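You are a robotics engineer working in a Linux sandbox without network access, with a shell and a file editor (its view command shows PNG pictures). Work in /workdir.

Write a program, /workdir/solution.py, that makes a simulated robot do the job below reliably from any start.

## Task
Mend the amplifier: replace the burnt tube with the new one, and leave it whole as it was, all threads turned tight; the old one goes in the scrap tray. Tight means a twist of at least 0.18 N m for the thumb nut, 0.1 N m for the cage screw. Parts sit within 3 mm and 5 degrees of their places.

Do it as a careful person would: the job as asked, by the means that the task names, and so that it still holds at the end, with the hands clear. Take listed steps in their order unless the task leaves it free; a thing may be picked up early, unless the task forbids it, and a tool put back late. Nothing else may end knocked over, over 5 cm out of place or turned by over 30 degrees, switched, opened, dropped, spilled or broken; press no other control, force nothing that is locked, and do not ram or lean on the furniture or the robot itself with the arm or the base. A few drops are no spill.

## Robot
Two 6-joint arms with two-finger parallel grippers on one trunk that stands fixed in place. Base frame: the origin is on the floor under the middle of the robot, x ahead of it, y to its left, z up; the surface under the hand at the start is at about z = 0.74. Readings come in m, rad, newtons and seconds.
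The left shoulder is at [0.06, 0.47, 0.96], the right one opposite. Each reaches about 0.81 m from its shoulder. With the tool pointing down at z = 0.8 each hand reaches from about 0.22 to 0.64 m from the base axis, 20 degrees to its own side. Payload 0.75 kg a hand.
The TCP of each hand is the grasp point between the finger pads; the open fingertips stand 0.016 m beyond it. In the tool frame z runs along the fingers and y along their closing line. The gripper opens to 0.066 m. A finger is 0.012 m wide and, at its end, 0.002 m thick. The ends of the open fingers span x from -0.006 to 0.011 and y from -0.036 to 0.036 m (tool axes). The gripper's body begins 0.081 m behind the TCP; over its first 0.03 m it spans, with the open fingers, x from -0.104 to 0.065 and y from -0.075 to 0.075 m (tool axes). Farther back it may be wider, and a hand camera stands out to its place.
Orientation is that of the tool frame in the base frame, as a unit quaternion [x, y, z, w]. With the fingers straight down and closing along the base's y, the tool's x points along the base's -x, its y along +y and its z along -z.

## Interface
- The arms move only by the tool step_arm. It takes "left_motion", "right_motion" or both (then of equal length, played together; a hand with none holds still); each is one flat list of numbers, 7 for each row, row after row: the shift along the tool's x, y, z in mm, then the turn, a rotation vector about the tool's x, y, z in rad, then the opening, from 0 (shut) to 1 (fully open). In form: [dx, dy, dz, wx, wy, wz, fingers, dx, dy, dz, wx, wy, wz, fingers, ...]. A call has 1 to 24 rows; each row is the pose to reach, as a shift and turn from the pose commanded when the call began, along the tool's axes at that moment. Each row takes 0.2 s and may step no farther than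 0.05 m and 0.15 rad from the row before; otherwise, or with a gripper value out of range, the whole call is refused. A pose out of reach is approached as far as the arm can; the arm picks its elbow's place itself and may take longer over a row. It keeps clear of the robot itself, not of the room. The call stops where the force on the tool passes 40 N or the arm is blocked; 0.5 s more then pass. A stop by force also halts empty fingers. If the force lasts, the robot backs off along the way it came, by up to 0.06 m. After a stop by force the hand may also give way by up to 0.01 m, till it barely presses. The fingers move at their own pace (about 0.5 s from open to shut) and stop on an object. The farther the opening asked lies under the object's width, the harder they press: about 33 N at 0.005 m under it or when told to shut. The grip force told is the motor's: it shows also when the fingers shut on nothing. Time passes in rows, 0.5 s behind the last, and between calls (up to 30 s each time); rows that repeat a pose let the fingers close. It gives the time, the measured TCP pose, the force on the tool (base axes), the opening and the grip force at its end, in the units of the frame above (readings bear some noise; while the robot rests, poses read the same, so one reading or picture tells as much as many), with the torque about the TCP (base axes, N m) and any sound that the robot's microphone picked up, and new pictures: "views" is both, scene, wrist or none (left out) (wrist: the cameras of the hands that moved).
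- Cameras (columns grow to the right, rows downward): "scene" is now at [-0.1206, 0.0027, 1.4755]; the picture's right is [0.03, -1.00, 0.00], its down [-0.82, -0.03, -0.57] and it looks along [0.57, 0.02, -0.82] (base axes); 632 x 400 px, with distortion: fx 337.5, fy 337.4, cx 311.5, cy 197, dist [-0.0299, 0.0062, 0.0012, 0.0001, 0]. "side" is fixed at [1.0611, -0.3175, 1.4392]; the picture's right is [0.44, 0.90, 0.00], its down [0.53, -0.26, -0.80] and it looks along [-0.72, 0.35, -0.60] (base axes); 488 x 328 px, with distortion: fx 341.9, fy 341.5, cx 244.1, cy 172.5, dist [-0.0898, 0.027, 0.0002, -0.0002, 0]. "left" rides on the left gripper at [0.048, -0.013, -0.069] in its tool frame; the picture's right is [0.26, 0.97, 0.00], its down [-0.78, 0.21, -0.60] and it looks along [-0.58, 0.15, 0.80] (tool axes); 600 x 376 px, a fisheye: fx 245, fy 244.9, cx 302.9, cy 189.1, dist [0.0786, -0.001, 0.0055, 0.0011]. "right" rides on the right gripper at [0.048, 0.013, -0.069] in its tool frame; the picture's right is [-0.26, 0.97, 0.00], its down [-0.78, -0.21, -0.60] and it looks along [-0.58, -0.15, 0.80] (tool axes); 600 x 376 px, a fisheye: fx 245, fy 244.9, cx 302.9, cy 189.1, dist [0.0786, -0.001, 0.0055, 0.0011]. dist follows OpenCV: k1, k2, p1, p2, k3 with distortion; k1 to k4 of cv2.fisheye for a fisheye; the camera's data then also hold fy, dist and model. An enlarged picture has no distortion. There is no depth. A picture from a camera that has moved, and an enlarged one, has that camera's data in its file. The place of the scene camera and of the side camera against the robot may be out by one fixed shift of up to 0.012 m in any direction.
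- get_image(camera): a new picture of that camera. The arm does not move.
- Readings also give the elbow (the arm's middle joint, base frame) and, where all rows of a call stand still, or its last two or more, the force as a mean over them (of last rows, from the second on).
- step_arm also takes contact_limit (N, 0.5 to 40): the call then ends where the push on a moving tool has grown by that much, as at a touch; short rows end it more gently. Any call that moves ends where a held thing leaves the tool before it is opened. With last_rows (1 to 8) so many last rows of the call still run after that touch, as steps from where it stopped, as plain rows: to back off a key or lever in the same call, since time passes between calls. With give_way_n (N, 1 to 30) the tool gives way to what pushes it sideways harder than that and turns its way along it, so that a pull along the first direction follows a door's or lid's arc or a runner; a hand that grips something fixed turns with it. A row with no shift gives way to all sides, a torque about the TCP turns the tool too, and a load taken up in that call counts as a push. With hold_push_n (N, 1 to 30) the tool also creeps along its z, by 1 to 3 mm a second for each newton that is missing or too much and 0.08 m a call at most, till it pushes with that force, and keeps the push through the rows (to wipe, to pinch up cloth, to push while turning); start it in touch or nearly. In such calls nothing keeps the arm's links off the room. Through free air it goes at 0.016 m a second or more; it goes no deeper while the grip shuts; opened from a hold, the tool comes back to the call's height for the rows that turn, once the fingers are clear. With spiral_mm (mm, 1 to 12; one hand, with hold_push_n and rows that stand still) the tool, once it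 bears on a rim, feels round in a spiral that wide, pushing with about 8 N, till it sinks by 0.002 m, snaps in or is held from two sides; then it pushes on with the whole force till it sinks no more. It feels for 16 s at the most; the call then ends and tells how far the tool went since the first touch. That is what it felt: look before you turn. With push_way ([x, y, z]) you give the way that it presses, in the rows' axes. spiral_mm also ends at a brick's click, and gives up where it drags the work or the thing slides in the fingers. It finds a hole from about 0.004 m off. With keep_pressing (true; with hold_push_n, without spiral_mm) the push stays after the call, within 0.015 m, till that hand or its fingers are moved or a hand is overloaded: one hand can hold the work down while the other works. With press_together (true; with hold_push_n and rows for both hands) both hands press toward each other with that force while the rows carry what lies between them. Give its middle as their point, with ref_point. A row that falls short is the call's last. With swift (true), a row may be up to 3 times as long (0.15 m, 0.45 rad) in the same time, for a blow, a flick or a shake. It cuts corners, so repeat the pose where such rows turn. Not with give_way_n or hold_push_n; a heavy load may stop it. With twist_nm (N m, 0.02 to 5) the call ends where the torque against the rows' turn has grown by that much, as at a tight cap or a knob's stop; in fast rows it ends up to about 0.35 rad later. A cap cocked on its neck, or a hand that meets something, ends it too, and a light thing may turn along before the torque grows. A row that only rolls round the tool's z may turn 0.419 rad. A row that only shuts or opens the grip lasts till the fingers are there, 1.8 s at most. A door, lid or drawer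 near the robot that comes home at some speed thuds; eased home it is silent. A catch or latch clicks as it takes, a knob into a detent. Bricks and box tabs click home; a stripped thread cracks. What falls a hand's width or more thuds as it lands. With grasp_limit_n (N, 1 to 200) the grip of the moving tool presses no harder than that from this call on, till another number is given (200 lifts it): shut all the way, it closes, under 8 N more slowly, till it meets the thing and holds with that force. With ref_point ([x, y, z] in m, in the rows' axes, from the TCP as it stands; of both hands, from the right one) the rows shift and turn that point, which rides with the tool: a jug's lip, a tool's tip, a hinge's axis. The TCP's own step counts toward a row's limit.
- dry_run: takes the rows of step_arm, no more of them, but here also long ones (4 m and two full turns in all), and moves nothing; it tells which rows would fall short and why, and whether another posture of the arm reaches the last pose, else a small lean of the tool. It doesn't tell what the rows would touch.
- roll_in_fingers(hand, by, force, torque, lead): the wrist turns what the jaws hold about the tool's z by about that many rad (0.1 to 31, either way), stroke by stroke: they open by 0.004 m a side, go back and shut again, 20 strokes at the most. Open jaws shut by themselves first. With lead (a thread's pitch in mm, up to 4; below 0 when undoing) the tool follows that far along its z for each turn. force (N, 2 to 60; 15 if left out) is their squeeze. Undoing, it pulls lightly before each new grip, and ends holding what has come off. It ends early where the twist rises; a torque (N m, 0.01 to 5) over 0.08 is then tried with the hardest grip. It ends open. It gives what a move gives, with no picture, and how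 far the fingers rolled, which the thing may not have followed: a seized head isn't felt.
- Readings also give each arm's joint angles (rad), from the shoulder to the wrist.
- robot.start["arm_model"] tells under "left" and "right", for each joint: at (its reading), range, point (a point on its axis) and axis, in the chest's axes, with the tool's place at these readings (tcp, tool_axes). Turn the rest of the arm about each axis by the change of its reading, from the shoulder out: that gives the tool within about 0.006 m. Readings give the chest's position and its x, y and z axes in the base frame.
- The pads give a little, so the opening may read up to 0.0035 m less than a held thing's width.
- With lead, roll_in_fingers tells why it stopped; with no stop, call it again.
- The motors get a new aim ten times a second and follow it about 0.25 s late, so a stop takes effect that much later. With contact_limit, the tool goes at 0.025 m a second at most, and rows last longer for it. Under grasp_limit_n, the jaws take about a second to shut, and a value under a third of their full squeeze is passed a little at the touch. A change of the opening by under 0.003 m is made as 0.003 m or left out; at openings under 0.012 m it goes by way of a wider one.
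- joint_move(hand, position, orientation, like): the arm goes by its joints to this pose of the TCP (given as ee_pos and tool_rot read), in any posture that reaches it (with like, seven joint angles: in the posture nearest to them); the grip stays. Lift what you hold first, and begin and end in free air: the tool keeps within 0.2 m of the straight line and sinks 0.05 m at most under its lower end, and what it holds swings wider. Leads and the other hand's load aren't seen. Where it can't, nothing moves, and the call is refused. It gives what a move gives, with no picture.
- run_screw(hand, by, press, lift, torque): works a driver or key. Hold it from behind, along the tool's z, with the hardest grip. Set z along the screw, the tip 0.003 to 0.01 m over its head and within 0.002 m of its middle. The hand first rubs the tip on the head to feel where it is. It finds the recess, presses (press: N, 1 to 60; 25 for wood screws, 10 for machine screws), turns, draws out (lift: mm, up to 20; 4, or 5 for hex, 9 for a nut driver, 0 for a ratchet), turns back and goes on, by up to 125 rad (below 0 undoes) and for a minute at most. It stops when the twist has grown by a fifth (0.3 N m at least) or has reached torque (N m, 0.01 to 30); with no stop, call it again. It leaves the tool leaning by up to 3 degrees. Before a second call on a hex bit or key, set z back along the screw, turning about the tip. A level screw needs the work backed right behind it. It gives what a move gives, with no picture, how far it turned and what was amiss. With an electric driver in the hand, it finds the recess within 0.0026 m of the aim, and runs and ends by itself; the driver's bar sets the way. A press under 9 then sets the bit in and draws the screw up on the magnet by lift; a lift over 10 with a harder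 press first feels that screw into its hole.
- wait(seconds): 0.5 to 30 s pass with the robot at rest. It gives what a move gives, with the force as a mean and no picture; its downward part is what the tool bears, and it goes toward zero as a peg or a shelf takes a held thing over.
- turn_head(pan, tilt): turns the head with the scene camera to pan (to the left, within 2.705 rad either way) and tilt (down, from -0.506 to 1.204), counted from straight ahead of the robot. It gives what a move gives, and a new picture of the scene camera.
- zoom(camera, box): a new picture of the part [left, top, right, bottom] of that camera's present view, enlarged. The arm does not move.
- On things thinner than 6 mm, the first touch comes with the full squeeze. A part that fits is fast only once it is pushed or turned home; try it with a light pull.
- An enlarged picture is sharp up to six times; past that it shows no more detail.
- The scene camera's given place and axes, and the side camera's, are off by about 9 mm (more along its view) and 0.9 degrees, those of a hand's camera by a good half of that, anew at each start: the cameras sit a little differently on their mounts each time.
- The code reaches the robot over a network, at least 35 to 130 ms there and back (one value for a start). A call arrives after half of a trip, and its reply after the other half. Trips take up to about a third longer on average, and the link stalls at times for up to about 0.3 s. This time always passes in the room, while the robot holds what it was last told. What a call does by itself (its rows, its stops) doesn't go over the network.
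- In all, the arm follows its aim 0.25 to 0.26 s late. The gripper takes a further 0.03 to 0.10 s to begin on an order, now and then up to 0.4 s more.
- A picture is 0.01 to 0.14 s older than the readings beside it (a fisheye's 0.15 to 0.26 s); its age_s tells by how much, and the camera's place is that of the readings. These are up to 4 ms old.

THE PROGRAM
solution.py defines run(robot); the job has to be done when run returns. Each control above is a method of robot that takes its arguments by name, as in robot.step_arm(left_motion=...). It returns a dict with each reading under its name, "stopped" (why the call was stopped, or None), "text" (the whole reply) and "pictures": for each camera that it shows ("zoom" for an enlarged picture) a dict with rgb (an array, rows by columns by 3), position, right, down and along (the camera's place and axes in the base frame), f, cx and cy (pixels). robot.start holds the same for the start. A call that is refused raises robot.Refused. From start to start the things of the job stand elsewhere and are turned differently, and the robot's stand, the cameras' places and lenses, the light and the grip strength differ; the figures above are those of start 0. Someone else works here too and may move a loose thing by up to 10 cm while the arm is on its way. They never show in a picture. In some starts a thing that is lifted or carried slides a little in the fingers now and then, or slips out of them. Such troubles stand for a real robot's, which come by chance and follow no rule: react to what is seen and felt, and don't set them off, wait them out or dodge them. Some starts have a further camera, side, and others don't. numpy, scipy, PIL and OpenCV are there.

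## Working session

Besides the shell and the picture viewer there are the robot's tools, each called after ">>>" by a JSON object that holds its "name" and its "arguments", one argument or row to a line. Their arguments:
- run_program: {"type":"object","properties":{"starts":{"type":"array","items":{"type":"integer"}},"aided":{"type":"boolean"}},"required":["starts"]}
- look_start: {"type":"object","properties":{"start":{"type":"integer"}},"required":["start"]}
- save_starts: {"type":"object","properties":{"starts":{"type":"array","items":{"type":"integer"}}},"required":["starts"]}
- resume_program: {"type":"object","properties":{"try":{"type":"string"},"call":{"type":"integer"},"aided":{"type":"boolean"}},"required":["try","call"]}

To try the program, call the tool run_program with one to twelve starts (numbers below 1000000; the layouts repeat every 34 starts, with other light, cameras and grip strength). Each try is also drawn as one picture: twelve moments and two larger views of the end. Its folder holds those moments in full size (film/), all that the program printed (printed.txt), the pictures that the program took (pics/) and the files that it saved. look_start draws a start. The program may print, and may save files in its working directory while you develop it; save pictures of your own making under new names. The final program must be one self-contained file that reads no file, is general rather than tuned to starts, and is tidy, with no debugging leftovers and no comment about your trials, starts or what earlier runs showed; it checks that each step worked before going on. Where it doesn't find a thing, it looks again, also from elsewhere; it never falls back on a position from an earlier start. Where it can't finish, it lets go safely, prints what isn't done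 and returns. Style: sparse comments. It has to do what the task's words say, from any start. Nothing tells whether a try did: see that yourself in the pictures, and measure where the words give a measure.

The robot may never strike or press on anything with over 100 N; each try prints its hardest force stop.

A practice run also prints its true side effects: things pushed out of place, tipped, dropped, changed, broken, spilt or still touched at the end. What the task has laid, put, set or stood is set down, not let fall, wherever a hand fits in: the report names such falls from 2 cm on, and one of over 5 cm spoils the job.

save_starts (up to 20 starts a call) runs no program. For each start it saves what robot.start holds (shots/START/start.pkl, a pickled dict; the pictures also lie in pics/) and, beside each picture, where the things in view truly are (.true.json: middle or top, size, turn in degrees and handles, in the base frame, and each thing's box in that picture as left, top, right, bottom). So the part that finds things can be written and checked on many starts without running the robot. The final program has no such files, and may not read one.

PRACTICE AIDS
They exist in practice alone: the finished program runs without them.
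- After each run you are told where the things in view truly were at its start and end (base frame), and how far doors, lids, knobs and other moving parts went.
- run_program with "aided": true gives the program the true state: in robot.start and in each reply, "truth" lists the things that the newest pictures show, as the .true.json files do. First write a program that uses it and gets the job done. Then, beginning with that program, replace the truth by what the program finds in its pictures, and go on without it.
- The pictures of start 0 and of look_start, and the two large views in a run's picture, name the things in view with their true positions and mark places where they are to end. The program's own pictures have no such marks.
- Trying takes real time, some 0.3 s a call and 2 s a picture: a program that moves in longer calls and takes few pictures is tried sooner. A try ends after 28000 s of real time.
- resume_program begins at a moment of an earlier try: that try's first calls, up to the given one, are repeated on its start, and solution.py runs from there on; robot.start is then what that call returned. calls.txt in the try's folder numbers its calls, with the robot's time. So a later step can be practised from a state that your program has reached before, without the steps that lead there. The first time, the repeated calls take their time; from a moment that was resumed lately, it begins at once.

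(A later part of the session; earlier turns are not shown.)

```bash
cd /workdir; ls runs/098_start609; grep -v "^ *[0-9]* *\(step_arm\|get_image\|zoom\|wait\)" runs/098_start609/log.txt | cut -c1-220 | tail -150 | head -120
```

```text
calls.txt
ck_508.6_nutoff.pkl
ck_515.4_p1.pkl
ck_547.3_baroff.pkl
ck_560.7_which.pkl
ck_627.8_scrap.pkl
ck_634.9_p2.pkl
f
film
film.png
fits.pkl
log.txt
pics
printed.txt
shots.pkl
solution.py
233 792.0 l place<hover<insert n=6 tip=[307.4 194.8 876. ] tilt=[-0.4  0.2] q6=0.107 bend=1.72 w=24.5 sq=33 F=[ 1.2 -2.4  5.2] 
#   miss [0.6 0.9 0.2] bias [ 1.  -0.8  1.1]
234 793.8 l place<hover<insert n=6 tip=[308.  195.9 876. ] tilt=[-0.6  0.3] q6=0.104 bend=1.71 w=24.5 sq=33 F=[ 0.6 -0.8  5. ] 
#   miss [ 0.  -0.4  0.3] bias [ 1.  -0.9  1.2]
235 795.8 l lower<insert<plug_tube n=7 tip=[311.8 192.1 868.8] tilt=[ 0.3 -0.9] q6=0.101 bend=1.72 w=24.5 sq=33 F=[ 4.5 -5.8 20.6] 
236 807.4 l feel_in<insert<plug_tube n=2 tip=[301.7 188.5 867. ] tilt=[ 0.  -0.3] q6=0.130 bend=1.73 w=24.5 sq=33 F=[  8.8 -10.2  12.4] the left tool went since the first touch: [-0.01, -0.0041, -0.002]
237 809.2 l go<plug_tube<fit_new n=6 tip=[306.3 199.4 902.6] tilt=[-0.6  0.4] q6=0.111 bend=1.68 w=24.5 sq=33 F=[-0.6  1.4 -9.8] 
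238 810.0 r go<travel<rest n=1 tip=[ 300.1 -379.2 1043.9] tilt=[ 0.1 -0.2] q6=-0.144 bend=1.72 w=65.9 sq=0 F=[ 2.5  1.4 -4.5] 
239 811.3 l go<travel<plug_tube n=4 tip=[304.3 203.  974.3] tilt=[-1.1  0.9] q6=0.105 bend=1.54 w=24.5 sq=33 F=[ 0.1 -1.7 -9.2] 
240 812.1 joint_move anchor<travel<plug_tube 
241 813.7 l go<travel<plug_tube n=5 tip=[307.4 196.  905.6] tilt=[-0.3  0.2] q6=0.110 bend=1.67 w=24.5 sq=33 F=[ 1.8 -0.6  5.6] 
242 815.6 l place<hover<insert n=6 tip=[306.9 194.2 876.2] tilt=[-0.3  0.3] q6=0.110 bend=1.71 w=24.5 sq=33 F=[ 0.8 -3.4  6.4] 
#   miss [1.  1.2 0.1] bias [ 1.6 -0.2  1.2]
243 817.4 l place<hover<insert n=6 tip=[308.2 195.7 875.6] tilt=[-0.3  0.3] q6=0.107 bend=1.72 w=24.5 sq=34 F=[ 1.2 -2.7  5.7] 
#   miss [-0.3 -0.2  0.7] bias [ 1.5 -0.2  1.5]
244 819.4 l lower<insert<plug_tube n=7 tip=[310.9 194.8 866.2] tilt=[ 0.2 -0.5] q6=0.104 bend=1.73 w=24.5 sq=33 F=[ 2.4 -3.7 14.7] 
245 820.7 l lower<insert<plug_tube n=4 tip=[314.9 191.8 864.3] tilt=[ 1.1 -1.4] q6=0.101 bend=1.74 w=24.5 sq=33 F=[ 5.8 -4.7 21. ] 
246 821.8 l push<plug_tube<fit_new n=2 tip=[315.2 191.5 864. ] tilt=[ 1.2 -1.5] q6=0.099 bend=1.74 w=24.5 sq=33 F=[ 1.9 -3.9 20.8] 
247 822.8 l push<plug_tube<fit_new n=2 tip=[312.2 195.5 855.4] tilt=[ 0.3 -0.5] q6=0.101 bend=1.75 w=24.5 sq=34 F=[-2.   1.2 16.1] 
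248 824.0 l push<plug_tube<fit_new n=3 tip=[312.8 195.  855. ] tilt=[ 0.5 -0.6] q6=0.101 bend=1.75 w=24.5 sq=33 F=[ 2.1 -2.1 32.2] 
249 825.5 l push<plug_tube<fit_new n=2 tip=[313.7 194.4 855. ] tilt=[ 0.7 -0.9] q6=0.096 bend=1.75 w=24.5 sq=33 F=[ 0.5 -1.9  0.5] stops so far: 1, the hardest at 40 N | stopped in row 2 (left hand): the force on the too
250 827.5 l go<plug_tube<fit_new n=7 tip=[309.  193.3 909.4] tilt=[ 0.3 -0.7] q6=0.109 bend=1.67 w=24.5 sq=33 F=[-0.2  0.1 -9.4] stops so far: 1, the hardest at 40 N
# TROUBLE the new tube does not go into its socket the right way Trouble ['fit_new:970']
251 829.3 l back_off<attempt n=6 tip=[310.5 191.7 953.1] tilt=[ 0.7 -1.3] q6=0.112 bend=1.58 w=24.5 sq=33 F=[  0.4   0.3 -10.2] stops so far: 1, the hardest at 40 N
252 830.6 l go<travel<present n=4 tip=[ 311.   191.2 1022.4] tilt=[ 1.2 -1.7] q6=0.118 bend=1.40 w=24.5 sq=33 F=[ 1.9 -0.5 -9.1] stops so far: 1, the hardest at 40 N
253 831.5 joint_move anchor<travel<present stops so far: 1, the hardest at 40 N
254 836.5 l go<travel<present n=22 tip=[ 280.2   35.2 1028.4] tilt=[  0.  -40.6] q6=2.053 bend=1.60 w=24.5 sq=32 F=[1.9 1.3 4.6] stops so far: 1, the hardest at 40 N
255 837.2 r set_grip<take_by_base<hand_to_right n=1 tip=[ 300.8 -379.2 1047.9] tilt=[0.7 0.2] q6=-0.147 bend=1.72 w=65.9 sq=0 F=[ 0.7 -0.9 -0.2] stops so far: 1, the hardest at 40 N
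256 842.5 r go<travel<take_by_base n=23 tip=[ 280.9  -38.1 1042.3] tilt=[-0.3 40.2] q6=2.147 bend=1.57 w=65.9 sq=0 F=[-6.6 -9.9 -2.2] stops so far: 1, the hardest at 40 N
257 842.5 zoom zoom<side_view<take_by_base 
# fit214 tube_foot_shape v=1 at [270.5   1.6 982.1] moved [-9.7  9.3 -6.9] [-0.6  4.3 -4.3] merit 0.29
# fit215 tube_foot_shape v=1 at [270.4  -5.1 993.6] moved [-9.8 -0.3  1.7] [-0.1  0.8 -0.8] merit 0.25
# fit216 tube_foot_shape v=1 at [ 272.3   -5.3 1000.9] moved [-7.8 -3.3  6.1] [ 0.  -0.2  0.2] merit 0.29
# fit217 tube_foot_shape v=1 at [283.1  -1.2 997.7] moved [ 2.9 -2.1  0.1] [-0.   0.1 -0.1] merit 0.21
# fit218 tube_foot_shape v=1 at [ 282.2   -9.2 1010.6] moved [  2.  -12.9  10.2] [-0.1  1.  -1. ] merit 0.29
# fit219 tube_foot_shape v=1 at [ 281.     0.5 1012.2] moved [ 0.8 -6.   9. ] [-0.5  3.9 -3.8] merit 0.37
# fit220 tube_foot_shape v=1 at [ 281.3    0.1 1013.7] moved [ 1.1 -9.2  7.6] [-0.4  3.5 -3.5] merit 0.39
258 844.2 r go<travel<take_by_base n=4 tip=[ 284.2  -13.5 1034.8] tilt=[-0.3 40. ] q6=2.272 bend=1.50 w=65.9 sq=0 F=[ -6.  -11.8  -2.9] stops so far: 1, the hardest at 40 N
259 844.2 zoom zoom<side_view<take_by_base 
# fit221 tube_foot_shape v=2 at [ 281.6   -0.6 1014.1] moved [0.5 0.7 1.9] [ 0.1 -0.7  0.6] merit 0.37
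# fit222 tube_foot_shape v=2 at [ 281.8   -0.4 1014.9] moved [ 0.3 -1.9 -0.1] [ 0.1 -0.5  0.5] merit 0.37
260 845.5 r go<take_by_base<hand_to_right n=3 tip=[ 282.7   12.5 1007.3] tilt=[-0.4 40. ] q6=2.248 bend=1.48 w=65.9 sq=0 F=[ -6.3 -11.2  -1.1] stops so far: 1, the hardest at 40 N
261 847.3 r place<hover<take_by_base n=6 tip=[ 282.7   13.4 1007. ] tilt=[-0.2 40.2] q6=2.236 bend=1.48 w=65.9 sq=0 F=[0.8 1.4 5.5] stops so far: 1, the hardest at 40 N
#   miss [-0.6 -1.4  3.8] bias [-0.3 -1.   3.5]
262 849.3 r place<hover<take_by_base n=7 tip=[ 283.    12.6 1011. ] tilt=[-0.2 40.2] q6=2.251 bend=1.48 w=65.9 sq=0 F=[1.  2.4 6.2] stops so far: 1, the hardest at 40 N
#   miss [-0.9 -0.6 -0.1] bias [-0.7 -1.3  3.4]
263 850.9 r set_grip<take_by_base<hand_to_right n=1 tip=[ 282.8   12.9 1010.1] tilt=[-0.4 40.3] q6=2.239 bend=1.48 w=31.0 sq=33 F=[-3.9 -3.4  1.8] stops so far: 1, the hardest at 40 N
264 852.4 l set_grip<withdraw<hand_to_right n=1 tip=[ 279.4   34.5 1025.9] tilt=[ -0.1 -40.5] q6=2.051 bend=1.60 w=65.9 sq=0 F=[-5.3  4.3  0.3] stops so far: 1, the hardest at 40 N
265 854.0 l go<withdraw<hand_to_right n=5 tip=[ 280.5   69.5 1058.6] tilt=[ -0.2 -40.5] q6=2.059 bend=1.62 w=65.9 sq=0 F=[  7.1 -10.1  -0.1] stops so far: 1, the hardest at 40 N
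266 858.6 l go<travel<rest n=20 tip=[ 297.6  379.5 1043.8] tilt=[-0.3  0. ] q6=-0.194 bend=1.72 w=65.9 sq=0 F=[ 0.7 -2.6 -2.8] stops so far: 1, the hardest at 40 N
267 860.2 r go<travel<present n=5 tip=[280.2  14.4 990.6] tilt=[-0.3 40.1] q6=2.138 bend=1.52 w=31.0 sq=33 F=[2.1 2.2 5.7] stops so far: 1, the hardest at 40 N
268 861.0 l set_grip<take_by_top<hand_to_left n=1 tip=[ 297.7  380.  1044.1] tilt=[-0.2  0.1] q6=-0.195 bend=1.72 w=65.9 sq=0 F=[ 0.7 -2.5 -3.6] stops so far: 1, the hardest at 40 N
269 864.4 l go<travel<take_by_top n=14 tip=[ 281.4   65.8 1058.4] tilt=[ -0.5 -40.4] q6=-1.077 bend=1.60 w=65.9 sq=0 F=[-7.2 10.9 -3.7] stops so far: 1, the hardest at 40 N
270 865.8 l roll<take_by_top<hand_to_left n=4 tip=[ 281.7   62.5 1059.3] tilt=[ -0.5 -40.8] q6=-2.094 bend=1.60 w=65.9 sq=0 F=[-5.7  8.8 -2.1] stops so far: 1, the hardest at 40 N
271 865.8 zoom zoom<take_by_top<hand_to_left 
272 868.0 l roll<take_by_top<hand_to_left n=7 tip=[ 282.    62.2 1059.4] tilt=[ -0.4 -40.9] q6=-0.006 bend=1.60 w=65.9 sq=0 F=[-2.   3.4 -0.3] stops so far: 1, the hardest at 40 N
273 868.0 zoom zoom<take_by_top<hand_to_left 
274 870.1 l roll<take_by_top<hand_to_left n=7 tip=[ 281.9   62.3 1059.3] tilt=[ -0.5 -40.8] q6=2.098 bend=1.60 w=65.9 sq=0 F=[-0.4  0.6  0.7] stops so far: 1, the hardest at 40 N
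275 870.1 zoom zoom<take_by_top<hand_to_left 
# fit223 tube_shape v=3 at [274.2  -8.3 991.7] moved [-5.8 -3.5  2.7] [-0.8  3.2 -3.3] merit 0.38
# fit224 tube_shape v=3 at [274.9  -4.5 995.5] moved [-5.2 -2.6  3.7] [-1.3  1.9 -2. ] merit 0.39
# fit225 tube_shape v=3 at [278.9  -4.1 999.4] moved [-1.2 -5.   4.7] [ 1.1  0.5 -0.4] merit 0.31
# fit226 tube_shape v=3 at [ 277.9   -0.3 1001.8] moved [-2.3 -4.   4.4] [ 2.5 -1.7  1.9] merit 0.32
# fit227 tube_shape v=3 at [ 278.1    2.  1005.1] moved [-2.1 -4.6  4.8] [ 1.4 -2.2  2.2] merit 0.33
276 871.3 l roll<take_by_top<hand_to_left n=1 tip=[ 281.7   62.1 1059.5] tilt=[ -0.5 -40.9] q6=2.082 bend=1.59 w=65.9 sq=0 F=[-0.7  0.1  1.2] stops so far: 1, the hardest at 40 N
277 872.7 l go<take_by_top<hand_to_left n=4 tip=[ 277.6   31.4 1021.9] tilt=[ -3.3 -41.3] q6=2.093 bend=1.59 w=65.9 sq=0 F=[-7.3 11.5 -2.8] stops so far: 1, the hardest at 40 N
278 874.5 l place<hover<take_by_top n=6 tip=[ 277.5   30.9 1024.3] tilt=[ -3.3 -41.8] q6=2.075 bend=1.60 w=65.9 sq=0 F=[ 1.4 -1.6  7. ] stops so far: 1, the hardest at 40 N
#   miss [-0.4 -0.1  0.5] bias [-0.2 -0.   0.2]
279 876.2 l set_grip<take_by_top<hand_to_left n=1 tip=[ 277.7   31.5 1021.9] tilt=[ -3.3 -41.4] q6=2.086 bend=1.60 w=0.0 sq=26 F=[-5.6  4.  -0.3] stops so far: 1, the hardest at 40 N
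# TROUBLE the left hand did not get hold Trouble ['fit_new:961', 'hand_to_left:891', 'take_by_top:858']
280 877.1 l set_grip<back_off<attempt n=1 tip=[ 277.8   31.6 1021.7] tilt=[ -3.4 -41.4] q6=2.093 bend=1.60 w=29.9 sq=0 F=[-1.4  4.1  1.2] stops so far: 1, the hardest at 40 N
281 878.5 l go<back_off<attempt n=4 tip=[ 280.4   60.3 1048.2] tilt=[ -3.4 -41.5] q6=2.102 bend=1.61 w=29.9 sq=0 F=[  8.7 -11.9   0.7] stops so far: 1, the hardest at 40 N
282 880.3 r go<travel<present n=6 tip=[281.9  15.8 990.9] tilt=[-0.3 40.2] q6=2.136 bend=1.51 w=31.0 sq=33 F=[2.1 1.5 5.9] stops so far: 1, the hardest at 40 N
283 881.3 l set_grip<take_by_top<hand_to_left n=1 tip=[ 280.5   61.4 1047.9] tilt=[ -3.5 -41.4] q6=2.101 bend=1.61 w=65.9 sq=0 F=[ 6.3 -8.7 -0.6] stops so far: 1, the hardest at 40 N
284 882.1 l go<take_by_top<hand_to_left n=1 tip=[ 283.1   65.9 1059.4] tilt=[ -0.5 -40.5] q6=2.108 bend=1.60 w=65.9 sq=0 F=[ 1.9 -0.4 -6.1] stops so far: 1, the hardest at 40 N
285 883.0 l roll<take_by_top<hand_to_left n=2 tip=[ 283.4   66.1 1060.1] tilt=[ -0.4 -40.5] q6=2.109 bend=1.59 w=65.9 sq=0 F=[ 2.4 -0.3 -5.3] stops so far: 1, the hardest at 40 N
286 883.0 zoom zoom<take_by_top<hand_to_left 
287 885.1 l roll<take_by_top<hand_to_left n=7 tip=[ 283.5   65.1 1062.5] tilt=[ -0.4 -40.7] q6=0.011 bend=1.59 w=65.9 sq=0 F=[ 0.6 -0.7 -6.2] stops so far: 1, the hardest at 40 N
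288 885.1 zoom zoom<take_by_top<hand_to_left 
289 887.1 l roll<take_by_top<hand_to_left n=7 tip=[ 283.1   64.1 1063.3] tilt=[ -0.3 -40.8] q6=-2.097 bend=1.59 w=65.9 sq=0 F=[ 2.9 -3.  -3.9] stops so far: 1, the hardest at 40 N
290 887.1 zoom zoom<take_by_top<hand_to_left 
# fit228 tube_shape v=3 at [279.5  -8.9 995.4] moved [-2.3 -5.4  6.1] [-1.5  0.7 -0.7] merit 0.34
# fit229 tube_shape v=3 at [279.5  -5.  997.5] moved [-2.4 -4.3  5.4] [-1.6 -0.8  0.8] merit 0.34
# fit230 tube_shape v=3 at [275.2  -0.9 996. ] moved [-6.7 -3.1  1. ] [-5.2 -3.7  3.7] merit 0.36
# fit231 tube_shape v=3 at [ 279.2   -0.3 1003.2] moved [-2.7 -5.4  5.5] [ 3.8 -0.6  0.7] merit 0.36
# fit232 tube_shape v=3 at [ 279.5    2.7 1007.2] moved [-2.4 -5.3  6.6] [ 4.5  0.  -0.1] merit 0.32
291 888.3 l roll<take_by_top<hand_to_left n=1 tip=[ 282.8   63.6 1064.2] tilt=[ -0.4 -41. ] q6=-2.093 bend=1.59 w=65.9 sq=0 F=[ 1.2 -5.5 -4. ] stops so far: 1, the hardest at 40 N
292 889.7 l go<take_by_top<hand_to_left n=4 tip=[ 270.6   32.4 1025.6] tilt=[  4.8 -44.1] q6=-2.082 bend=1.74 w=65.9 sq=0 F=[2.4 0.1 7.1] stops so far: 1, the hardest at 40 N
293 891.7 l place<hover<take_by_top n=7 tip=[ 269.7   31.8 1024.8] tilt=[  4.7 -44.2] q6=-2.087 bend=1.74 w=65.9 sq=0 F=[-1.1 -0.8  4.6] stops so far: 1, the hardest at 40 N
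#   miss [-0.7  0.2  0.9] bias [-0.5  0.   0.7]
294 892.9 l set_grip<take_by_top<hand_to_left n=1 tip=[ 268.1   31.  1022.8] tilt=[  4.4 -44.1] q6=-2.082 bend=1.74 w=0.0 sq=26 F=[ 1.6 -3.5  5.6] stops so far: 1, the hardest at 40 N
# TROUBLE the left hand did not get hold Trouble ['fit_new:961', 'hand_to_left:891', 'take_by_top:858']
295 893.9 l set_grip<back_off<attempt n=1 tip=[ 268.6   31.3 1022.7] tilt=[  4.6 -44. ] q6=-2.082 bend=1.74 w=29.9 sq=0 F=[ 1.3 -2.6  4.8] stops so far: 1, the hardest at 40 N
296 895.3 l go<back_off<attempt n=4 tip=[ 264.9   60.9 1047.1] tilt=[  4.6 -44.1] q6=-2.056 bend=1.78 w=29.9 sq=0 F=[  7.  -11.5   0.8] stops so far: 1, the hardest at 40 N
297 897.1 r go<travel<present n=6 tip=[281.6  15.6 991.8] tilt=[-0.4 40.2] q6=2.140 bend=1.51 w=31.0 sq=33 F=[2.4 1.9 6.5] stops so far: 1, the hardest at 40 N
298 898.0 l set_grip<take_by_top<hand_to_left n=1 tip=[ 265.    62.6 1047.5] tilt=[  4.6 -44. ] q6=-2.048 bend=1.78 w=65.9 sq=0 F=[  8.2 -12.2  -0.3] stops so far: 1, the hardest at 40 N
299 899.2 l go<take_by_top<hand_to_left n=3 tip=[ 281.6   64.9 1060.2] tilt=[ -0.6 -40.8] q6=-2.047 bend=1.60 w=65.9 sq=0 F=[-9.3  8.9 -6.3] stops so far: 1, the hardest at 40 N
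300 900.2 l roll<take_by_top<hand_to_left n=2 tip=[ 282.7   65.  1060.4] tilt=[ -0.6 -40.7] q6=-2.105 bend=1.59 w=65.9 sq=0 F=[-8.4  6.9 -4.3] stops so far: 1, the hardest at 40 N
301 900.2 zoom zoom<take_by_top<hand_to_left 
302 902.3 l roll<take_by_top<hand_to_left n=7 tip=[ 283.5   65.3 1059.8] tilt=[ -0.5 -40.5] q6=-0.002 bend=1.59 w=65.9 sq=0 F=[-3.1  5.9  0.3] stops so far: 1, the hardest at 40 N
303 902.3 zoom zoom<take_by_top<hand_to_left 
304 904.4 l roll<take_by_top<hand_to_left n=7 tip=[ 283.5   65.  1060.2] tilt=[ -0.5 -40.5] q6=2.104 bend=1.59 w=65.9 sq=0 F=[-6.5  6.3 -3.8] stops so far: 1, the hardest at 40 N
305 904.4 zoom zoom<take_by_top<hand_to_left 
# fit233 tube_shape v=3 at [275.9  -6.2 994.1] moved [-5.6 -2.6  3.9] [ 1.5  2.3 -2.4] merit 0.37
# fit234 tube_shape v=3 at [276.5  -4.7 996. ] moved [-5.  -4.   2.9] [ 0.8 -0.   0. ] merit 0.31
# fit235 tube_shape v=3 at [ 278.3   -2.6 1000.6] moved [-3.2 -4.6  4.8] [ 3.3  0.8 -0.7] merit 0.33
# fit236 tube_shape v=3 at [ 279.    -0.5 1004.3] moved [-2.6 -5.5  5.7] [ 3.7  0.9 -0.8] merit 0.34
# fit237 tube_shape v=3 at [ 278.8    3.3 1007.4] moved [-2.8 -4.5  5.9] [ 1.  -0.2  0.2] merit 0.34
306 905.6 l roll<take_by_top<hand_to_left n=1 tip=[ 283.6   64.9 1060.4] tilt=[ -0.5 -40.6] q6=2.104 bend=1.59 w=65.9 sq=0 F=[-5.3  4.7 -3.3] stops so far: 1, the hardest at 40 N
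307 907.0 l go<take_by_top<hand_to_left n=4 tip=[ 279.7   31.2 1025.9] tilt=[ -3.9 -39.6] q6=2.089 bend=1.54 w=65.9 sq=0 F=[-7.8 11.2 -1.9] stops so far: 1, the hardest at 40 N
308 908.7 l place<hover<take_by_top n=6 tip=[ 279.3   29.3 1027. ] tilt=[ -4.1 -39.5] q6=2.091 bend=1.53 w=65.9 sq=0 F=[ 1.3 -1.9  6.6] stops so far: 1, the hardest at 40 N
#   miss [-0.4  0.2 -0.1] bias [-0.6  0.1  0.7]
309 909.9 l set_grip<take_by_top<hand_to_left n=1 tip=[ 279.5   29.7 1025.6] tilt=[ -4.  -39.5] q6=2.091 bend=1.53 w=0.0 sq=25 F=[ 1.8 -2.1  5.4] stops so far: 1, the hardest at 40 N
# TROUBLE the left hand did not get hold Trouble ['fit_new:961', 'hand_to_left:891', 'take_by_top:858']
310 910.9 l set_grip<back_off<attempt n=1 tip=[ 279.5   29.8 1025.3] tilt=[ -4.  -39.5] q6=2.098 bend=1.53 w=29.9 sq=0 F=[-0.8  2.4  1.6] stops so far: 1, the hardest at 40 N
311 912.3 l go<back_off<attempt n=4 tip=[ 282.3   57.  1050.7] tilt=[ -4.4 -39.2] q6=2.107 bend=1.53 w=29.9 sq=0 F=[ 2.8 -4.9 -6.1] stops so far: 1, the hardest at 40 N
312 914.0 r go<travel<present n=6 tip=[279.8  14.9 991.7] tilt=[-0.4 40.2] q6=2.139 bend=1.51 w=31.0 sq=33 F=[1.1 1.7 5.9] stops so far: 1, the hardest at 40 N
313 915.0 l set_grip<take_by_top<hand_to_left n=1 tip=[ 282.7   57.5 1052.3] tilt=[ -4.3 -39.3] q6=2.109 bend=1.53 w=65.9 sq=0 F=[ 7.5 -7.8 -0.2] stops so far: 1, the hardest at 40 N
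314 915.8 l go<take_by_top<hand_to_left n=1 tip=[ 281.9   64.7 1059.8] tilt=[ -0.6 -40.6] q6=2.108 bend=1.59 w=65.9 sq=0 F=[10.7 -9.   3.5] stops so far: 1, the hardest at 40 N
315 916.8 l roll<take_by_top<hand_to_left n=2 tip=[ 281.5   65.3 1058.7] tilt=[ -0.5 -40.4] q6=2.105 bend=1.60 w=65.9 sq=0 F=[ 8.  -5.1 -0.9] stops so far: 1, the hardest at 40 N
```

```bash
cd /workdir; sed -n 593,1018p src/g_job.py
```

```text
    def tube_tops(self):
        """How light it is at the top of each socket's tube."""
        views = self.look_about(self.left, (self.deck @ STUD)[:3, 3], 0.945)
        cap = np.vstack([ring(13 * np.sin(a), 61 + 13 * np.cos(a))[:, :3] for a in (0.2, 0.4, 0.6)])
        return [np.median([view.sample(view.grey, view.project(apply(self.deck @ socket, cap))) for view in views]) for socket in SOCKETS]

    def find_burnt(self):
        """The burnt tube is the one whose mirror top has gone white."""
        light = self.tube_tops()
        note('light', light)
        self.burnt, self.white, self.part = int(np.argmax(light)), max(light), None

    def seat_room(self, grip):
        """The room round the left hand at a pose on the socket's tube; none if it cannot get there."""
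        socket = self.deck @ SOCKETS[self.burnt]
        others = amp_boxes(self.deck) + [box(self.deck @ SOCKETS[1 - self.burnt], (28, 28, 76), (0, 0, 38))]
        pose = socket @ grip
        return clearance(apply(pose, hand_points(GLASS + 0.012)), others) * all(self.left.reaches(moved(pose, Z * up), 0.15) for up in (0, 0.05))

    def seat_grip(self):
        return max((frame(rot(Z * turn)) @ END_GRIP for turn in np.arange(0, 2 * np.pi, np.pi / 8)), key=self.seat_room)

    def pull_tube(self):
        arm, socket = self.left, self.deck @ SOCKETS[self.burnt]
        self.grasp(arm, socket @ self.seat_grip(), socket, GLASS, 0.034, 0.012)
        start = arm.pose
        for force in (8, 14, 20, 26, 32):
            arm.push(-force, hold=1)
            if (arm.pose - start)[2, 3] > 0.005:
                break
        else:
            arm.push(0)
            arm.let_go(GLASS + 0.012)
            raise Trouble('the tube does not come out')
        self.plugged = False
        arm.go(arm.raised(start, 0.06), step=0.012)

    def present(self, arm):
        """Carry the held tube to where it changes hands."""
        pose = MEETING @ inv(spun(arm.held, -X if arm is self.left else Z))
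        arm.travel(pose, 1.02, step=0.02, hold=1)

    def see_tube(self, shape, guess, views, shifts, turns, grain=0.3):
        """A fit whose y is toward the first camera; the tube keeps the roll of the guess."""
        start = spun(guess, views[0].eye - guess[:3, 3])
        # The discs inside the glass look like the rim of the base, so the search sets out from several heights.
        fits = [fit(shape, start @ shift(0, 0, up * MM), views, (*shifts[:2], 3), turns, grain) for up in np.arange(2 - shifts[2], shifts[2], 4)]
        pose, merit = max(fits, key=lambda found: found[1] - 4 * abs((inv(start) @ found[0])[1, 3]))
        return spun(pose, guess[:3, 1]), merit

    def side_view(self, tube):
        return self.cell.zoom(self.right, apply(tube, Z * 0.016), 0.05)

    def take_by_base(self):
        """The right hand takes hold of the tube that the left one presents."""
        arm, giver = self.right, self.left
        tube, views = giver.pose @ giver.held, []
        grip = lambda back: spun(tube, MEETING[:3, 1]) @ SIDE_GRIP @ shift(0, 0, -back)
        arm.set_grip(OPEN)
        for back, reach in ((0.075, 14), (0.04, 4)):
            arm.travel(grip(back), 1.03 if norm((grip(back) - arm.pose)[:3, 3]) > 0.08 else 0, hold=2)
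            views.append(self.side_view(tube))
            tube, merit = self.see_tube(tube_foot_shape, tube, views[::-1], (reach, reach / 2, reach), (0, reach / 2, 0))
        if merit < 0.25:
            raise Trouble('the tube is not in the left hand')
        arm.go(grip(0), step=0.015)
        arm.hover(grip(0), within=1.2 * MM)
        arm.set_grip(0)
        if not arm.holds(BASE):
            raise Trouble('the right hand did not get hold')
        arm.held = inv(arm.pose) @ tube
        arm.held[1, 3] = 0

    def withdraw(self, arm, back=0.05):
        arm.set_grip(OPEN)
        arm.go(arm.pose @ shift(0, 0, -back), step=0.015, hold=1)

    def hand_to_right(self):
        """Pass the left hand's tube on, or lay it down for the right hand if it is held crosswise."""
        if abs(self.left.held[2, 2]) < 0.85:
            self.lay_down(self.left)
        else:
            self.present(self.left)
            self.take_by_base()
            self.withdraw(self.left)
        self.rest(self.left)

    def bring_down(self, arm, spots, boxes):
        """Lower a hand's tube till it lies at one of some level poses."""
        hand, ways = hand_points(arm.width + 0.011), []
        held = spun(arm.held, Z) @ shift(0, 0, 0.03)
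        for spot in spots:
            for pitch in np.radians([0, -12, 12, -24, 24]):
                for roll in np.radians(range(-45, 46, 15)):
                    pose = spot @ frame(rot(Y * (1.62 + pitch)) @ rot(Z * (roll - np.pi / 2))) @ inv(held)
                    points = apply(pose, np.vstack([apply(arm.held, TUBE_POINTS), hand]))
                    up = spot[2, 3] - points[:, 2].min()
                    ways.append((up + 0.004 * abs(roll) - 2 * min(clearance(points + Z * up, boxes), 0.01), moved(pose, Z * up)))
        pose = self.first_possible(arm, ways)
        if pose is None:
            raise Trouble(f'the {arm.side} hand cannot lay the tube there')
        arm.travel(arm.raised(pose, 0.05), HIGH, step=0.02)
        arm.hover(moved(pose, Z * 0.036), within=2.5 * MM)
        if arm.lower(pose, 0.003) > 0.012:
            arm.go(arm.raised(pose, 0.06))
            raise Trouble('something is in the way of the tube')

    def lay_down(self, arm):
        """Lay a hand's tube on bare table, within the right hand's reach."""
        table = self.tables[arm] if arm is self.right else self.table_in(self.survey(self.right), TABLE)
        boxes, shoulders = self.obstacles(arm), np.array([own.chain.points[1, :2] for own in (arm, self.right)])

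        def cost(pose, room):
            free = clearance(apply(pose, np.outer((-0.044, 0, 0.044), X)), boxes)
            amiss = [0.035 - room, 0.06 - free, norm(pose[:2, 3] - shoulders).max() - 0.55]
            return 0.3 * norm(pose[:2, 3] - (0.36, -0.34)) - min(room, 0.06) + 4 * np.clip(amiss, 0, None).sum()

        spots = sorted(table.free_spots(88, 30, np.arange(8) * np.pi / 4, 0.006), key=lambda spot: cost(*spot))
        self.bring_down(arm, [spot for spot, _ in spots[:24]], boxes)
        self.cell.fallen = arm.pose @ arm.held
        arm.let_go(arm.width + 0.011, 0.05)

    def first_possible(self, arm, ways):
        """Of some costs and poses near the table, the cheapest pose that the hand can take, or None."""
        asked = 0
        for _, pose in sorted(ways, key=lambda way: way[0]):
            if asked < 60 and all(arm.reaches(moved(pose, Z * up)) for up in (0, 0.05)):
                asked += 1
                if arm.allowed(pose):
                    return pose
        return None

    def locate_tray(self):
        """The tray as it stands now, seen past the tube in the right hand."""
        arm = self.right
        see = lambda views: find_tray(self.table_in(views, TABLE + 0.032), views)
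        tray, merit = see(self.views[arm])
        if merit > 0.35:
            yaw = heading(tray[:3, 3] - arm.chain.points[1]) - np.pi / 2
            arm.travel(arm.leaned(frame(down(yaw), tray[:3, 3] + Z * 0.21) @ shift(0.01, -0.14, 0)), HIGH, hold=2)
            tray, merit = see([self.cell.look(arm)])
        if merit < 0.45:
            tray, merit = see(self.survey(arm))
        if merit < 0.35:
            raise Trouble('the scrap tray is not in sight')
        return tray

    def scrap_tube(self):
        arm, tray = self.right, self.locate_tray()
        rim = [box(tray, size, np.multiply(middle, (s, s, 1))) for s in (1, -1) for size, middle in (((6, 140, 32), (52, 0, -16)), ((110, 6, 32), (0, 67, -16)))]
        spots = [tray @ flat_pose(0, y, -0.028, yaw) for yaw in np.arange(12) * np.pi / 6 for y in (0, 0.014, -0.014)]
        self.bring_down(arm, spots, rim + self.obstacles(arm))
        view = self.cell.look(arm)
        floor = apply(tray, np.mgrid[-0.046:0.047:0.004, -0.062:0.063:0.004, -0.028:-0.027].reshape(3, -1).T)
        uv = view.project(floor[view.inside(view.project(floor)) & ~view.hides(floor)])
        _, green, blue = np.log(view.sample(view.rgb, uv) + 14.0).T
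        note('yellow', len(uv), np.percentile(green - blue - self.tables[arm].tint[1], [10, 30, 50, 90]))
        if np.mean(green - blue - self.tables[arm].tint[1] > 0.25) < 0.7:
            arm.go(arm.raised(arm.pose, 0.06))
            raise Trouble('the scrap tray is not under the tube')
        arm.let_go(BASE + 0.01, 0.05)

    def look_at(self, point, height):
        """Wide pictures round a spot, by the left hand only if it is too far for the right one."""
        far = norm((point - self.right.chain.points[1])[:2]) > 0.64 and point[1] > 0
        self.rest(self.right if far else self.left)
        return self.look_about(self.left if far else self.right, point, height)

    def locate_tube(self, skip):
        """A loose tube, checked by a close look: the hand that saw it, its pose and a map; skip tells where not to look in a map."""
        fallen, plan, refuted = self.cell.fallen, self.tables[self.right], []
        arms = [self.right] + [self.left] * (fallen is not None)
        area = np.any([norm(plan.xy - arm.chain.points[1, :2]) < 0.68 for arm in arms], 0)
        area &= distances(plan.points(TABLE + 0.015), self.obstacles(self.right)) > 0.005
        views = self.views[self.right] if fallen is None else self.look_at(fallen[:3, 3], 0.96)
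        for attempt in range(6 + 2 * len(arms)):
            if attempt and attempt % 2 == 0:
                views, refuted = self.survey(arms[(attempt // 2 - 1) % len(arms)]), refuted * (attempt != 6)
            allowed = np.all([area] + [norm(plan.xy - spot) > 0.03 for spot in refuted], 0)
            table = self.table_in(views, TABLE + 0.015)
            guess = find_tube(table, views, allowed & ~skip(table))[0]
            for _ in range(2 * (guess is not None)):
                spot = apply(guess, Z * 0.03)
                refuted.append(spot[:2])
                close = self.look_at(spot, 0.93)
                arm, table = close[0].owner, self.table_in(close, TABLE + 0.015)
                guess, merit = find_tube(table, close, allowed & ~skip(table) & (norm(plan.xy - spot[:2]) < 0.14))
                note('close', merit)
                if guess is None:
                    break
                if norm((apply(guess, Z * 0.03) - spot)[:2]) < 0.04:
                    sharp = [self.cell.zoom(arm, apply(guess, Z * 0.03), 0.055)]
                    if merit + fit(tube_shape, guess, sharp, (2, 2, 2), (2, 2, 0), 0.3)[1] > 0.68:
                        return arm, guess, table
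                    break
        raise Trouble('the tube is not in sight')

    def tube_grips(self, arm, tube, table):
        """Costs and poses of a hand on a loose tube: across its base, or else on its glass."""
        axis = apply(tube, np.outer(np.linspace(-0.01, 0.07, 17), Z))[:, :2]
        apart = norm(table.xy[:, :, None] - axis).min(-1)
        tall = (table.yellow > 0.4) | (table.red > 0.3) | ((table.bright < -0.45) & (table.red + table.yellow < -0.1) & (apart > 0.028))
        heights = TABLE + ndimage.maximum_filter(np.maximum(0.02 * (table.yellow > 0.08), 0.033 * tall) * ~table.amp, 2)
        boxes, ways = self.obstacles(arm), []
        other = apply(END_GRIP, hand_points(0.045))
        for site, width, extra in ((0.0, BASE, 0.0), (0.034, GLASS, 0.012)):
            hand = hand_points(width + 0.012)
            for pitch in np.radians([0, -15, 15, -30, 30, -50]):
                for flip in (0, np.pi):
                    grip = shift(0, 0, site) @ SIDE_GRIP @ about(PADS, Y * pitch) @ about(PADS, Z * flip)
                    if not site and norm(apply(grip, hand)[:, None] - apply(frame(rot(Z * np.pi / 2)), other)).min() < 0.015:
                        continue
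                    for roll in np.radians(range(-180, 180, 12)):
                        for back in (0, 0.004, 0.007):
                            pose = spun(tube, -Z) @ frame(rot(Z * roll)) @ grip @ shift(0, 0, -back)
                            if pose[2, 2] < -0.62:
                                points = apply(pose, hand)
                                crowding = max(0, (table.at(heights, points) - points[:, 2]).max() + 0.002) + max(0, 0.01 - clearance(points, boxes))
                                ways.append((3 * crowding + extra + 0.3 * back + 0.006 * norm(pose[:2, 2]) + 0.0003 * flip, pose))
        return ways

    def take_up(self, arm, tube, table):
        """Lift a loose tube; tells whether the hand holds it by its base."""
        pose = self.first_possible(arm, self.tube_grips(arm, tube, table))
        if pose is None:
            raise Trouble(f'the {arm.side} hand cannot get at the tube')
        width = BASE if apply(inv(tube) @ pose, PADS)[2] < 0.025 else GLASS
        note('grip', width, np.degrees(pose[:2, 2]).round(1), (inv(tube) @ pose)[:3].round(3).tolist())
        self.grasp(arm, pose, tube, width, 0.034, 0.012, 1.5 * MM)
        arm.go(moved(arm.pose, Z * 0.03), step=0.008, hold=1)
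        return width == BASE

    def pick_tube(self):
        """Get the new tube into the right hand, by its base."""
        for _ in range(4):
            arm, tube, table = self.locate_tube(lambda table: table.tray)
            if self.take_up(arm, tube, table) and arm is self.right:
                return
            self.lay_down(arm)
        raise Trouble('the base of the new tube is out of reach')

    def take_by_top(self, grip=None):
        """The left hand takes hold of the tube that the right one presents."""
        arm, giver = self.left, self.right
        tube, views = giver.pose @ giver.held, []
        arm.set_grip(OPEN)
        away = spun(tube, MEETING[:3, 0]) @ END_GRIP @ shift(0, 0, -0.045)
        if norm((arm.pose - away)[:3, 3]) > 0.06:
            arm.travel(away, 1.05)
        else:
            arm.go(arm.rolled(away, arm.q[5]))
        for roll in arm.three_rolls():
            arm.roll(roll, hold=1)
            views.append(self.cell.zoom(arm, apply(tube, Z * 0.04), 0.045))
        seen, merit = self.see_tube(tube_shape, tube, views, (10, 10, 10), (8, 8, 0), 0.5)
        if merit < 0.35:
            raise Trouble('the tube is not in the right hand')
        # Views from above tell little of the distance, so that is mostly taken from the other hand, which yields a little.
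        tube = seen @ shift(0, 0, -0.7 * (inv(tube) @ seen)[2, 3] - 0.0025)
        pose = arm.rolled(tube @ END_GRIP @ shift(0.003, 0, 0), arm.q[5]) @ shift(-0.003, 0, 0) if grip is None else tube @ grip
        arm.roll(arm.need(pose)[5])
        arm.go(pose, step=0.015)
        arm.hover(pose, within=1.0 * MM)
        arm.set_grip(0)
        if not arm.holds(GLASS):
            raise Trouble('the left hand did not get hold')
        arm.held = inv(arm.pose) @ tube

    def inspect_tube(self):
        """Turn the left hand's tube before the right camera to learn how it sits and where its key line is."""
        arm, rows, misses, line = self.left, [], [], np.zeros(180)
        outward = ring(1 / MM, 0, count=180)[:, :3]
        wall = 0.0167 * outward + Z * np.linspace(0.0025, 0.0145, 9)[:, None, None]
        for roll in np.linspace(2.62, -2.62, 6) * (1 if arm.q[5] > 0 else -1):
            arm.roll(roll, hold=2)
            guess = arm.pose @ arm.held
            view = self.side_view(guess)
            tube, merit = self.see_tube(tube_foot_shape, guess, [view], (8, 4, 12), (0, 8, 0))
            if merit > 0.3:
                local, front = inv(guess) @ tube, unit(apply(inv(tube), view.eye) * [1, 1, 0])
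                across = np.cross(Z, front)
                rows.append([*across[:2], 1])
                misses.append([local[:3, 3] @ across, local[:3, 2] @ across, local[2, 3]])
                strip = np.log(view.sample(view.grey, view.project(apply(tube, wall))) + 14)
                lighter = np.sort(strip - np.maximum(np.roll(strip, 8, 1), np.roll(strip, -8, 1)), 0)[1]
                line += (lighter - 0.35).clip(0) * (outward @ front - 0.45).clip(0)
        if len(rows) < 5 or not line.any():
            raise Trouble('the key line of the tube is not in sight')
        offset, slant, _ = np.linalg.lstsq(rows, misses, rcond=None)[0].T
        note('misses', (np.array(misses) * 1000).round(1).tolist(), offset * 1000, np.degrees(slant), line.argmax() * 2, line[line > 0])
        key = (line * (outward @ outward[line.argmax()] > 0.96)) @ outward
        arm.held = arm.held @ spun(frame(rot(swing(Z, [*slant[:2], 1])), (*offset[:2], np.median(misses, 0)[2])), -key)

    def hand_to_left(self):
        """Get the new tube into the left hand so that it can be plugged in."""
        self.present(self.right)
        grip = None
        for _ in range(4):
            self.take_by_top(grip)
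            self.withdraw(self.right, 0.045)
            self.inspect_tube()
            held = self.left.held
            note('room', self.seat_room(inv(held)), np.degrees(norm(held[:2, 2])), apply(held, Z * 0.048))
            if self.seat_room(inv(held)) > 0.005 and norm(held[:2, 2]) < 0.06 and norm(apply(held, Z * 0.048) - (0.003, 0, 0.014)) < 0.007:
                return
            grip = self.seat_grip()
            self.left.roll(self.left.need(spun(self.left.pose, MEETING[:3, 0]))[5])
            self.take_by_base()
            self.withdraw(self.left, 0.045)
        raise Trouble('the new tube does not sit well in the fingers')

    def plug_tube(self):
        """Push the left hand's tube into the socket; tells whether it snapped home."""
        arm, socket = self.left, self.deck @ SOCKETS[self.burnt]
        pose, foot = socket @ inv(arm.held), arm.held[:3, 3]
        self.rest(self.right)
        arm.travel(moved(pose, Z * 0.05), HIGH, step=0.02)
        self.cell.snapped = False
        if self.insert(arm, pose, foot, 0.014) < 0.0085:
            for force in (9, 12, 15, 18, 21, 24):
                if self.cell.snapped:
                    break
                arm.push(force, foot, hold=1)
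                if self.cell.cut:
                    break
        self.plugged = self.cell.snapped
        if self.plugged:
            arm.push(0, foot)
            arm.let_go(GLASS + 0.012, 0.06)
        else:
            arm.go(moved(pose, Z * 0.05), step=0.008)
        return self.plugged

    def key_turn(self):
        """How far the head camera sees the plugged tube turned from the socket's mark."""
        socket = self.head_error @ self.deck @ SOCKETS[self.burnt]
        for _ in range(2):
            seen, merit = fit(tube_key_shape, socket, [self.cell.zoom(None, apply(socket, Z * 0.01), 0.05)], (6, 6, 0), (0, 0, 12), 0.25)
            if merit > 0.6:
                break
            self.rest(self.left)
        note('key', np.degrees(gap(socket, seen)[5]), merit)
        return gap(socket, seen)[5] * (merit > 0.45)

    def scrap_burnt(self):
        for _ in range(3):
            if self.right.held is None and self.left.held is None:
                if self.cell.fallen is None or self.tube_tops()[self.burnt] > 0.8 * self.white:
                    self.pull_tube()
                else:
                    views = self.views[self.right]
                    new = find_tube(self.table_in(views, TABLE + 0.015), views, True)[0]
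                    arm, tube, table = self.locate_tube(lambda table: norm(table.xy - apply(new, Z * 0.03)[:2]) < 0.025)
                    if table.at(table.tray * 1.0, apply(tube, Z * 0.03)[None])[0] > 0.5:
                        return
                    self.take_up(arm, tube, table)
            if self.left.held is not None:
                self.hand_to_right()
            if self.right.held is not None:
                return self.scrap_tube()
        raise Trouble("the burnt tube is out of the right hand's reach")

    def fit_new(self):
        if not self.plugged:
            if self.left.held is not None:
                self.hand_to_right()
            if self.right.held is None:
                self.pick_tube()
            self.hand_to_left()
        for _ in range(3):
            if not (self.plugged or self.plug_tube() or self.plug_tube()):
                break
            turn = self.key_turn()
            if abs(turn) < np.radians(2.8):
                return
            self.pull_tube()
            self.left.held = self.left.held @ frame(rot(Z * turn))
        raise Trouble('the new tube does not go into its socket the right way')

    # ------------------------------------------------------------ the whole job

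    def steps(self):
        follow = ('see whether the amplifier has moved', self.follow_amp)
        take_off = lambda part: (f'take the {part.name} off', partial(self.take_off, part))
        return [('calibrate the arms', self.calibrate), ('find the amplifier', self.find_amp),
                ('undo the left cage screw', partial(self.undo_screw, 0)), ('undo the right cage screw', partial(self.undo_screw, 1)),
                take_off(CAGE), follow, take_off(NUT), follow, take_off(BAR),
                ('tell which tube is burnt', self.find_burnt), ('put the burnt tube in the scrap tray', self.scrap_burnt), follow,
                ('plug the new tube in', self.fit_new), follow, ('put the retainer bar back', self.bar_on),
                ('put the thumb nut back', self.nut_on), ('tighten the thumb nut', self.do_nut), follow, ('put the cage back', self.cage_on),
                ('tighten the left cage screw', partial(self.do_screw, 0)), ('tighten the right cage screw', partial(self.do_screw, 1))]

    def attempt(self, text, step, tries=5):
        self.cell.fallen = None
        for again in range(tries):
            try:
                if again:
                    self.back_off()
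                step()
                return True
            except Exception as trouble:
                print(f'{text}: {trouble}')
                note('TROUBLE', trouble)
        return False

    def back_off(self):
        """Draw empty hands back along their fingers, and lift what the others hold unless it is stuck."""
        for arm in sorted(self.cell.arms, key=lambda arm: arm.held is not None):
            if arm.held is not None and arm.height() < HIGH:
                start = arm.height()
                self.cell.play({arm: arm.route(arm.raised(arm.pose, 0.04), step=0.008)})
                if self.cell.cut and arm.height() < start + 0.01:
                    arm.held = None
            if arm.held is None and arm.height() < 1.04:
                arm.set_grip(max(arm.width + 0.012, 0.03))
                arm.go(arm.leaned(arm.pose @ shift(0, 0, -0.04), 0.22), step=0.012)

    def empty_hands(self):
        if self.left.held is not None:
            self.park(self.part) if self.part else self.hand_to_right()
        if self.right.held is not None:
            self.lay_down(self.right)

    def clear_hands(self):
        for arm in self.cell.arms:
            self.rest(arm)
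```

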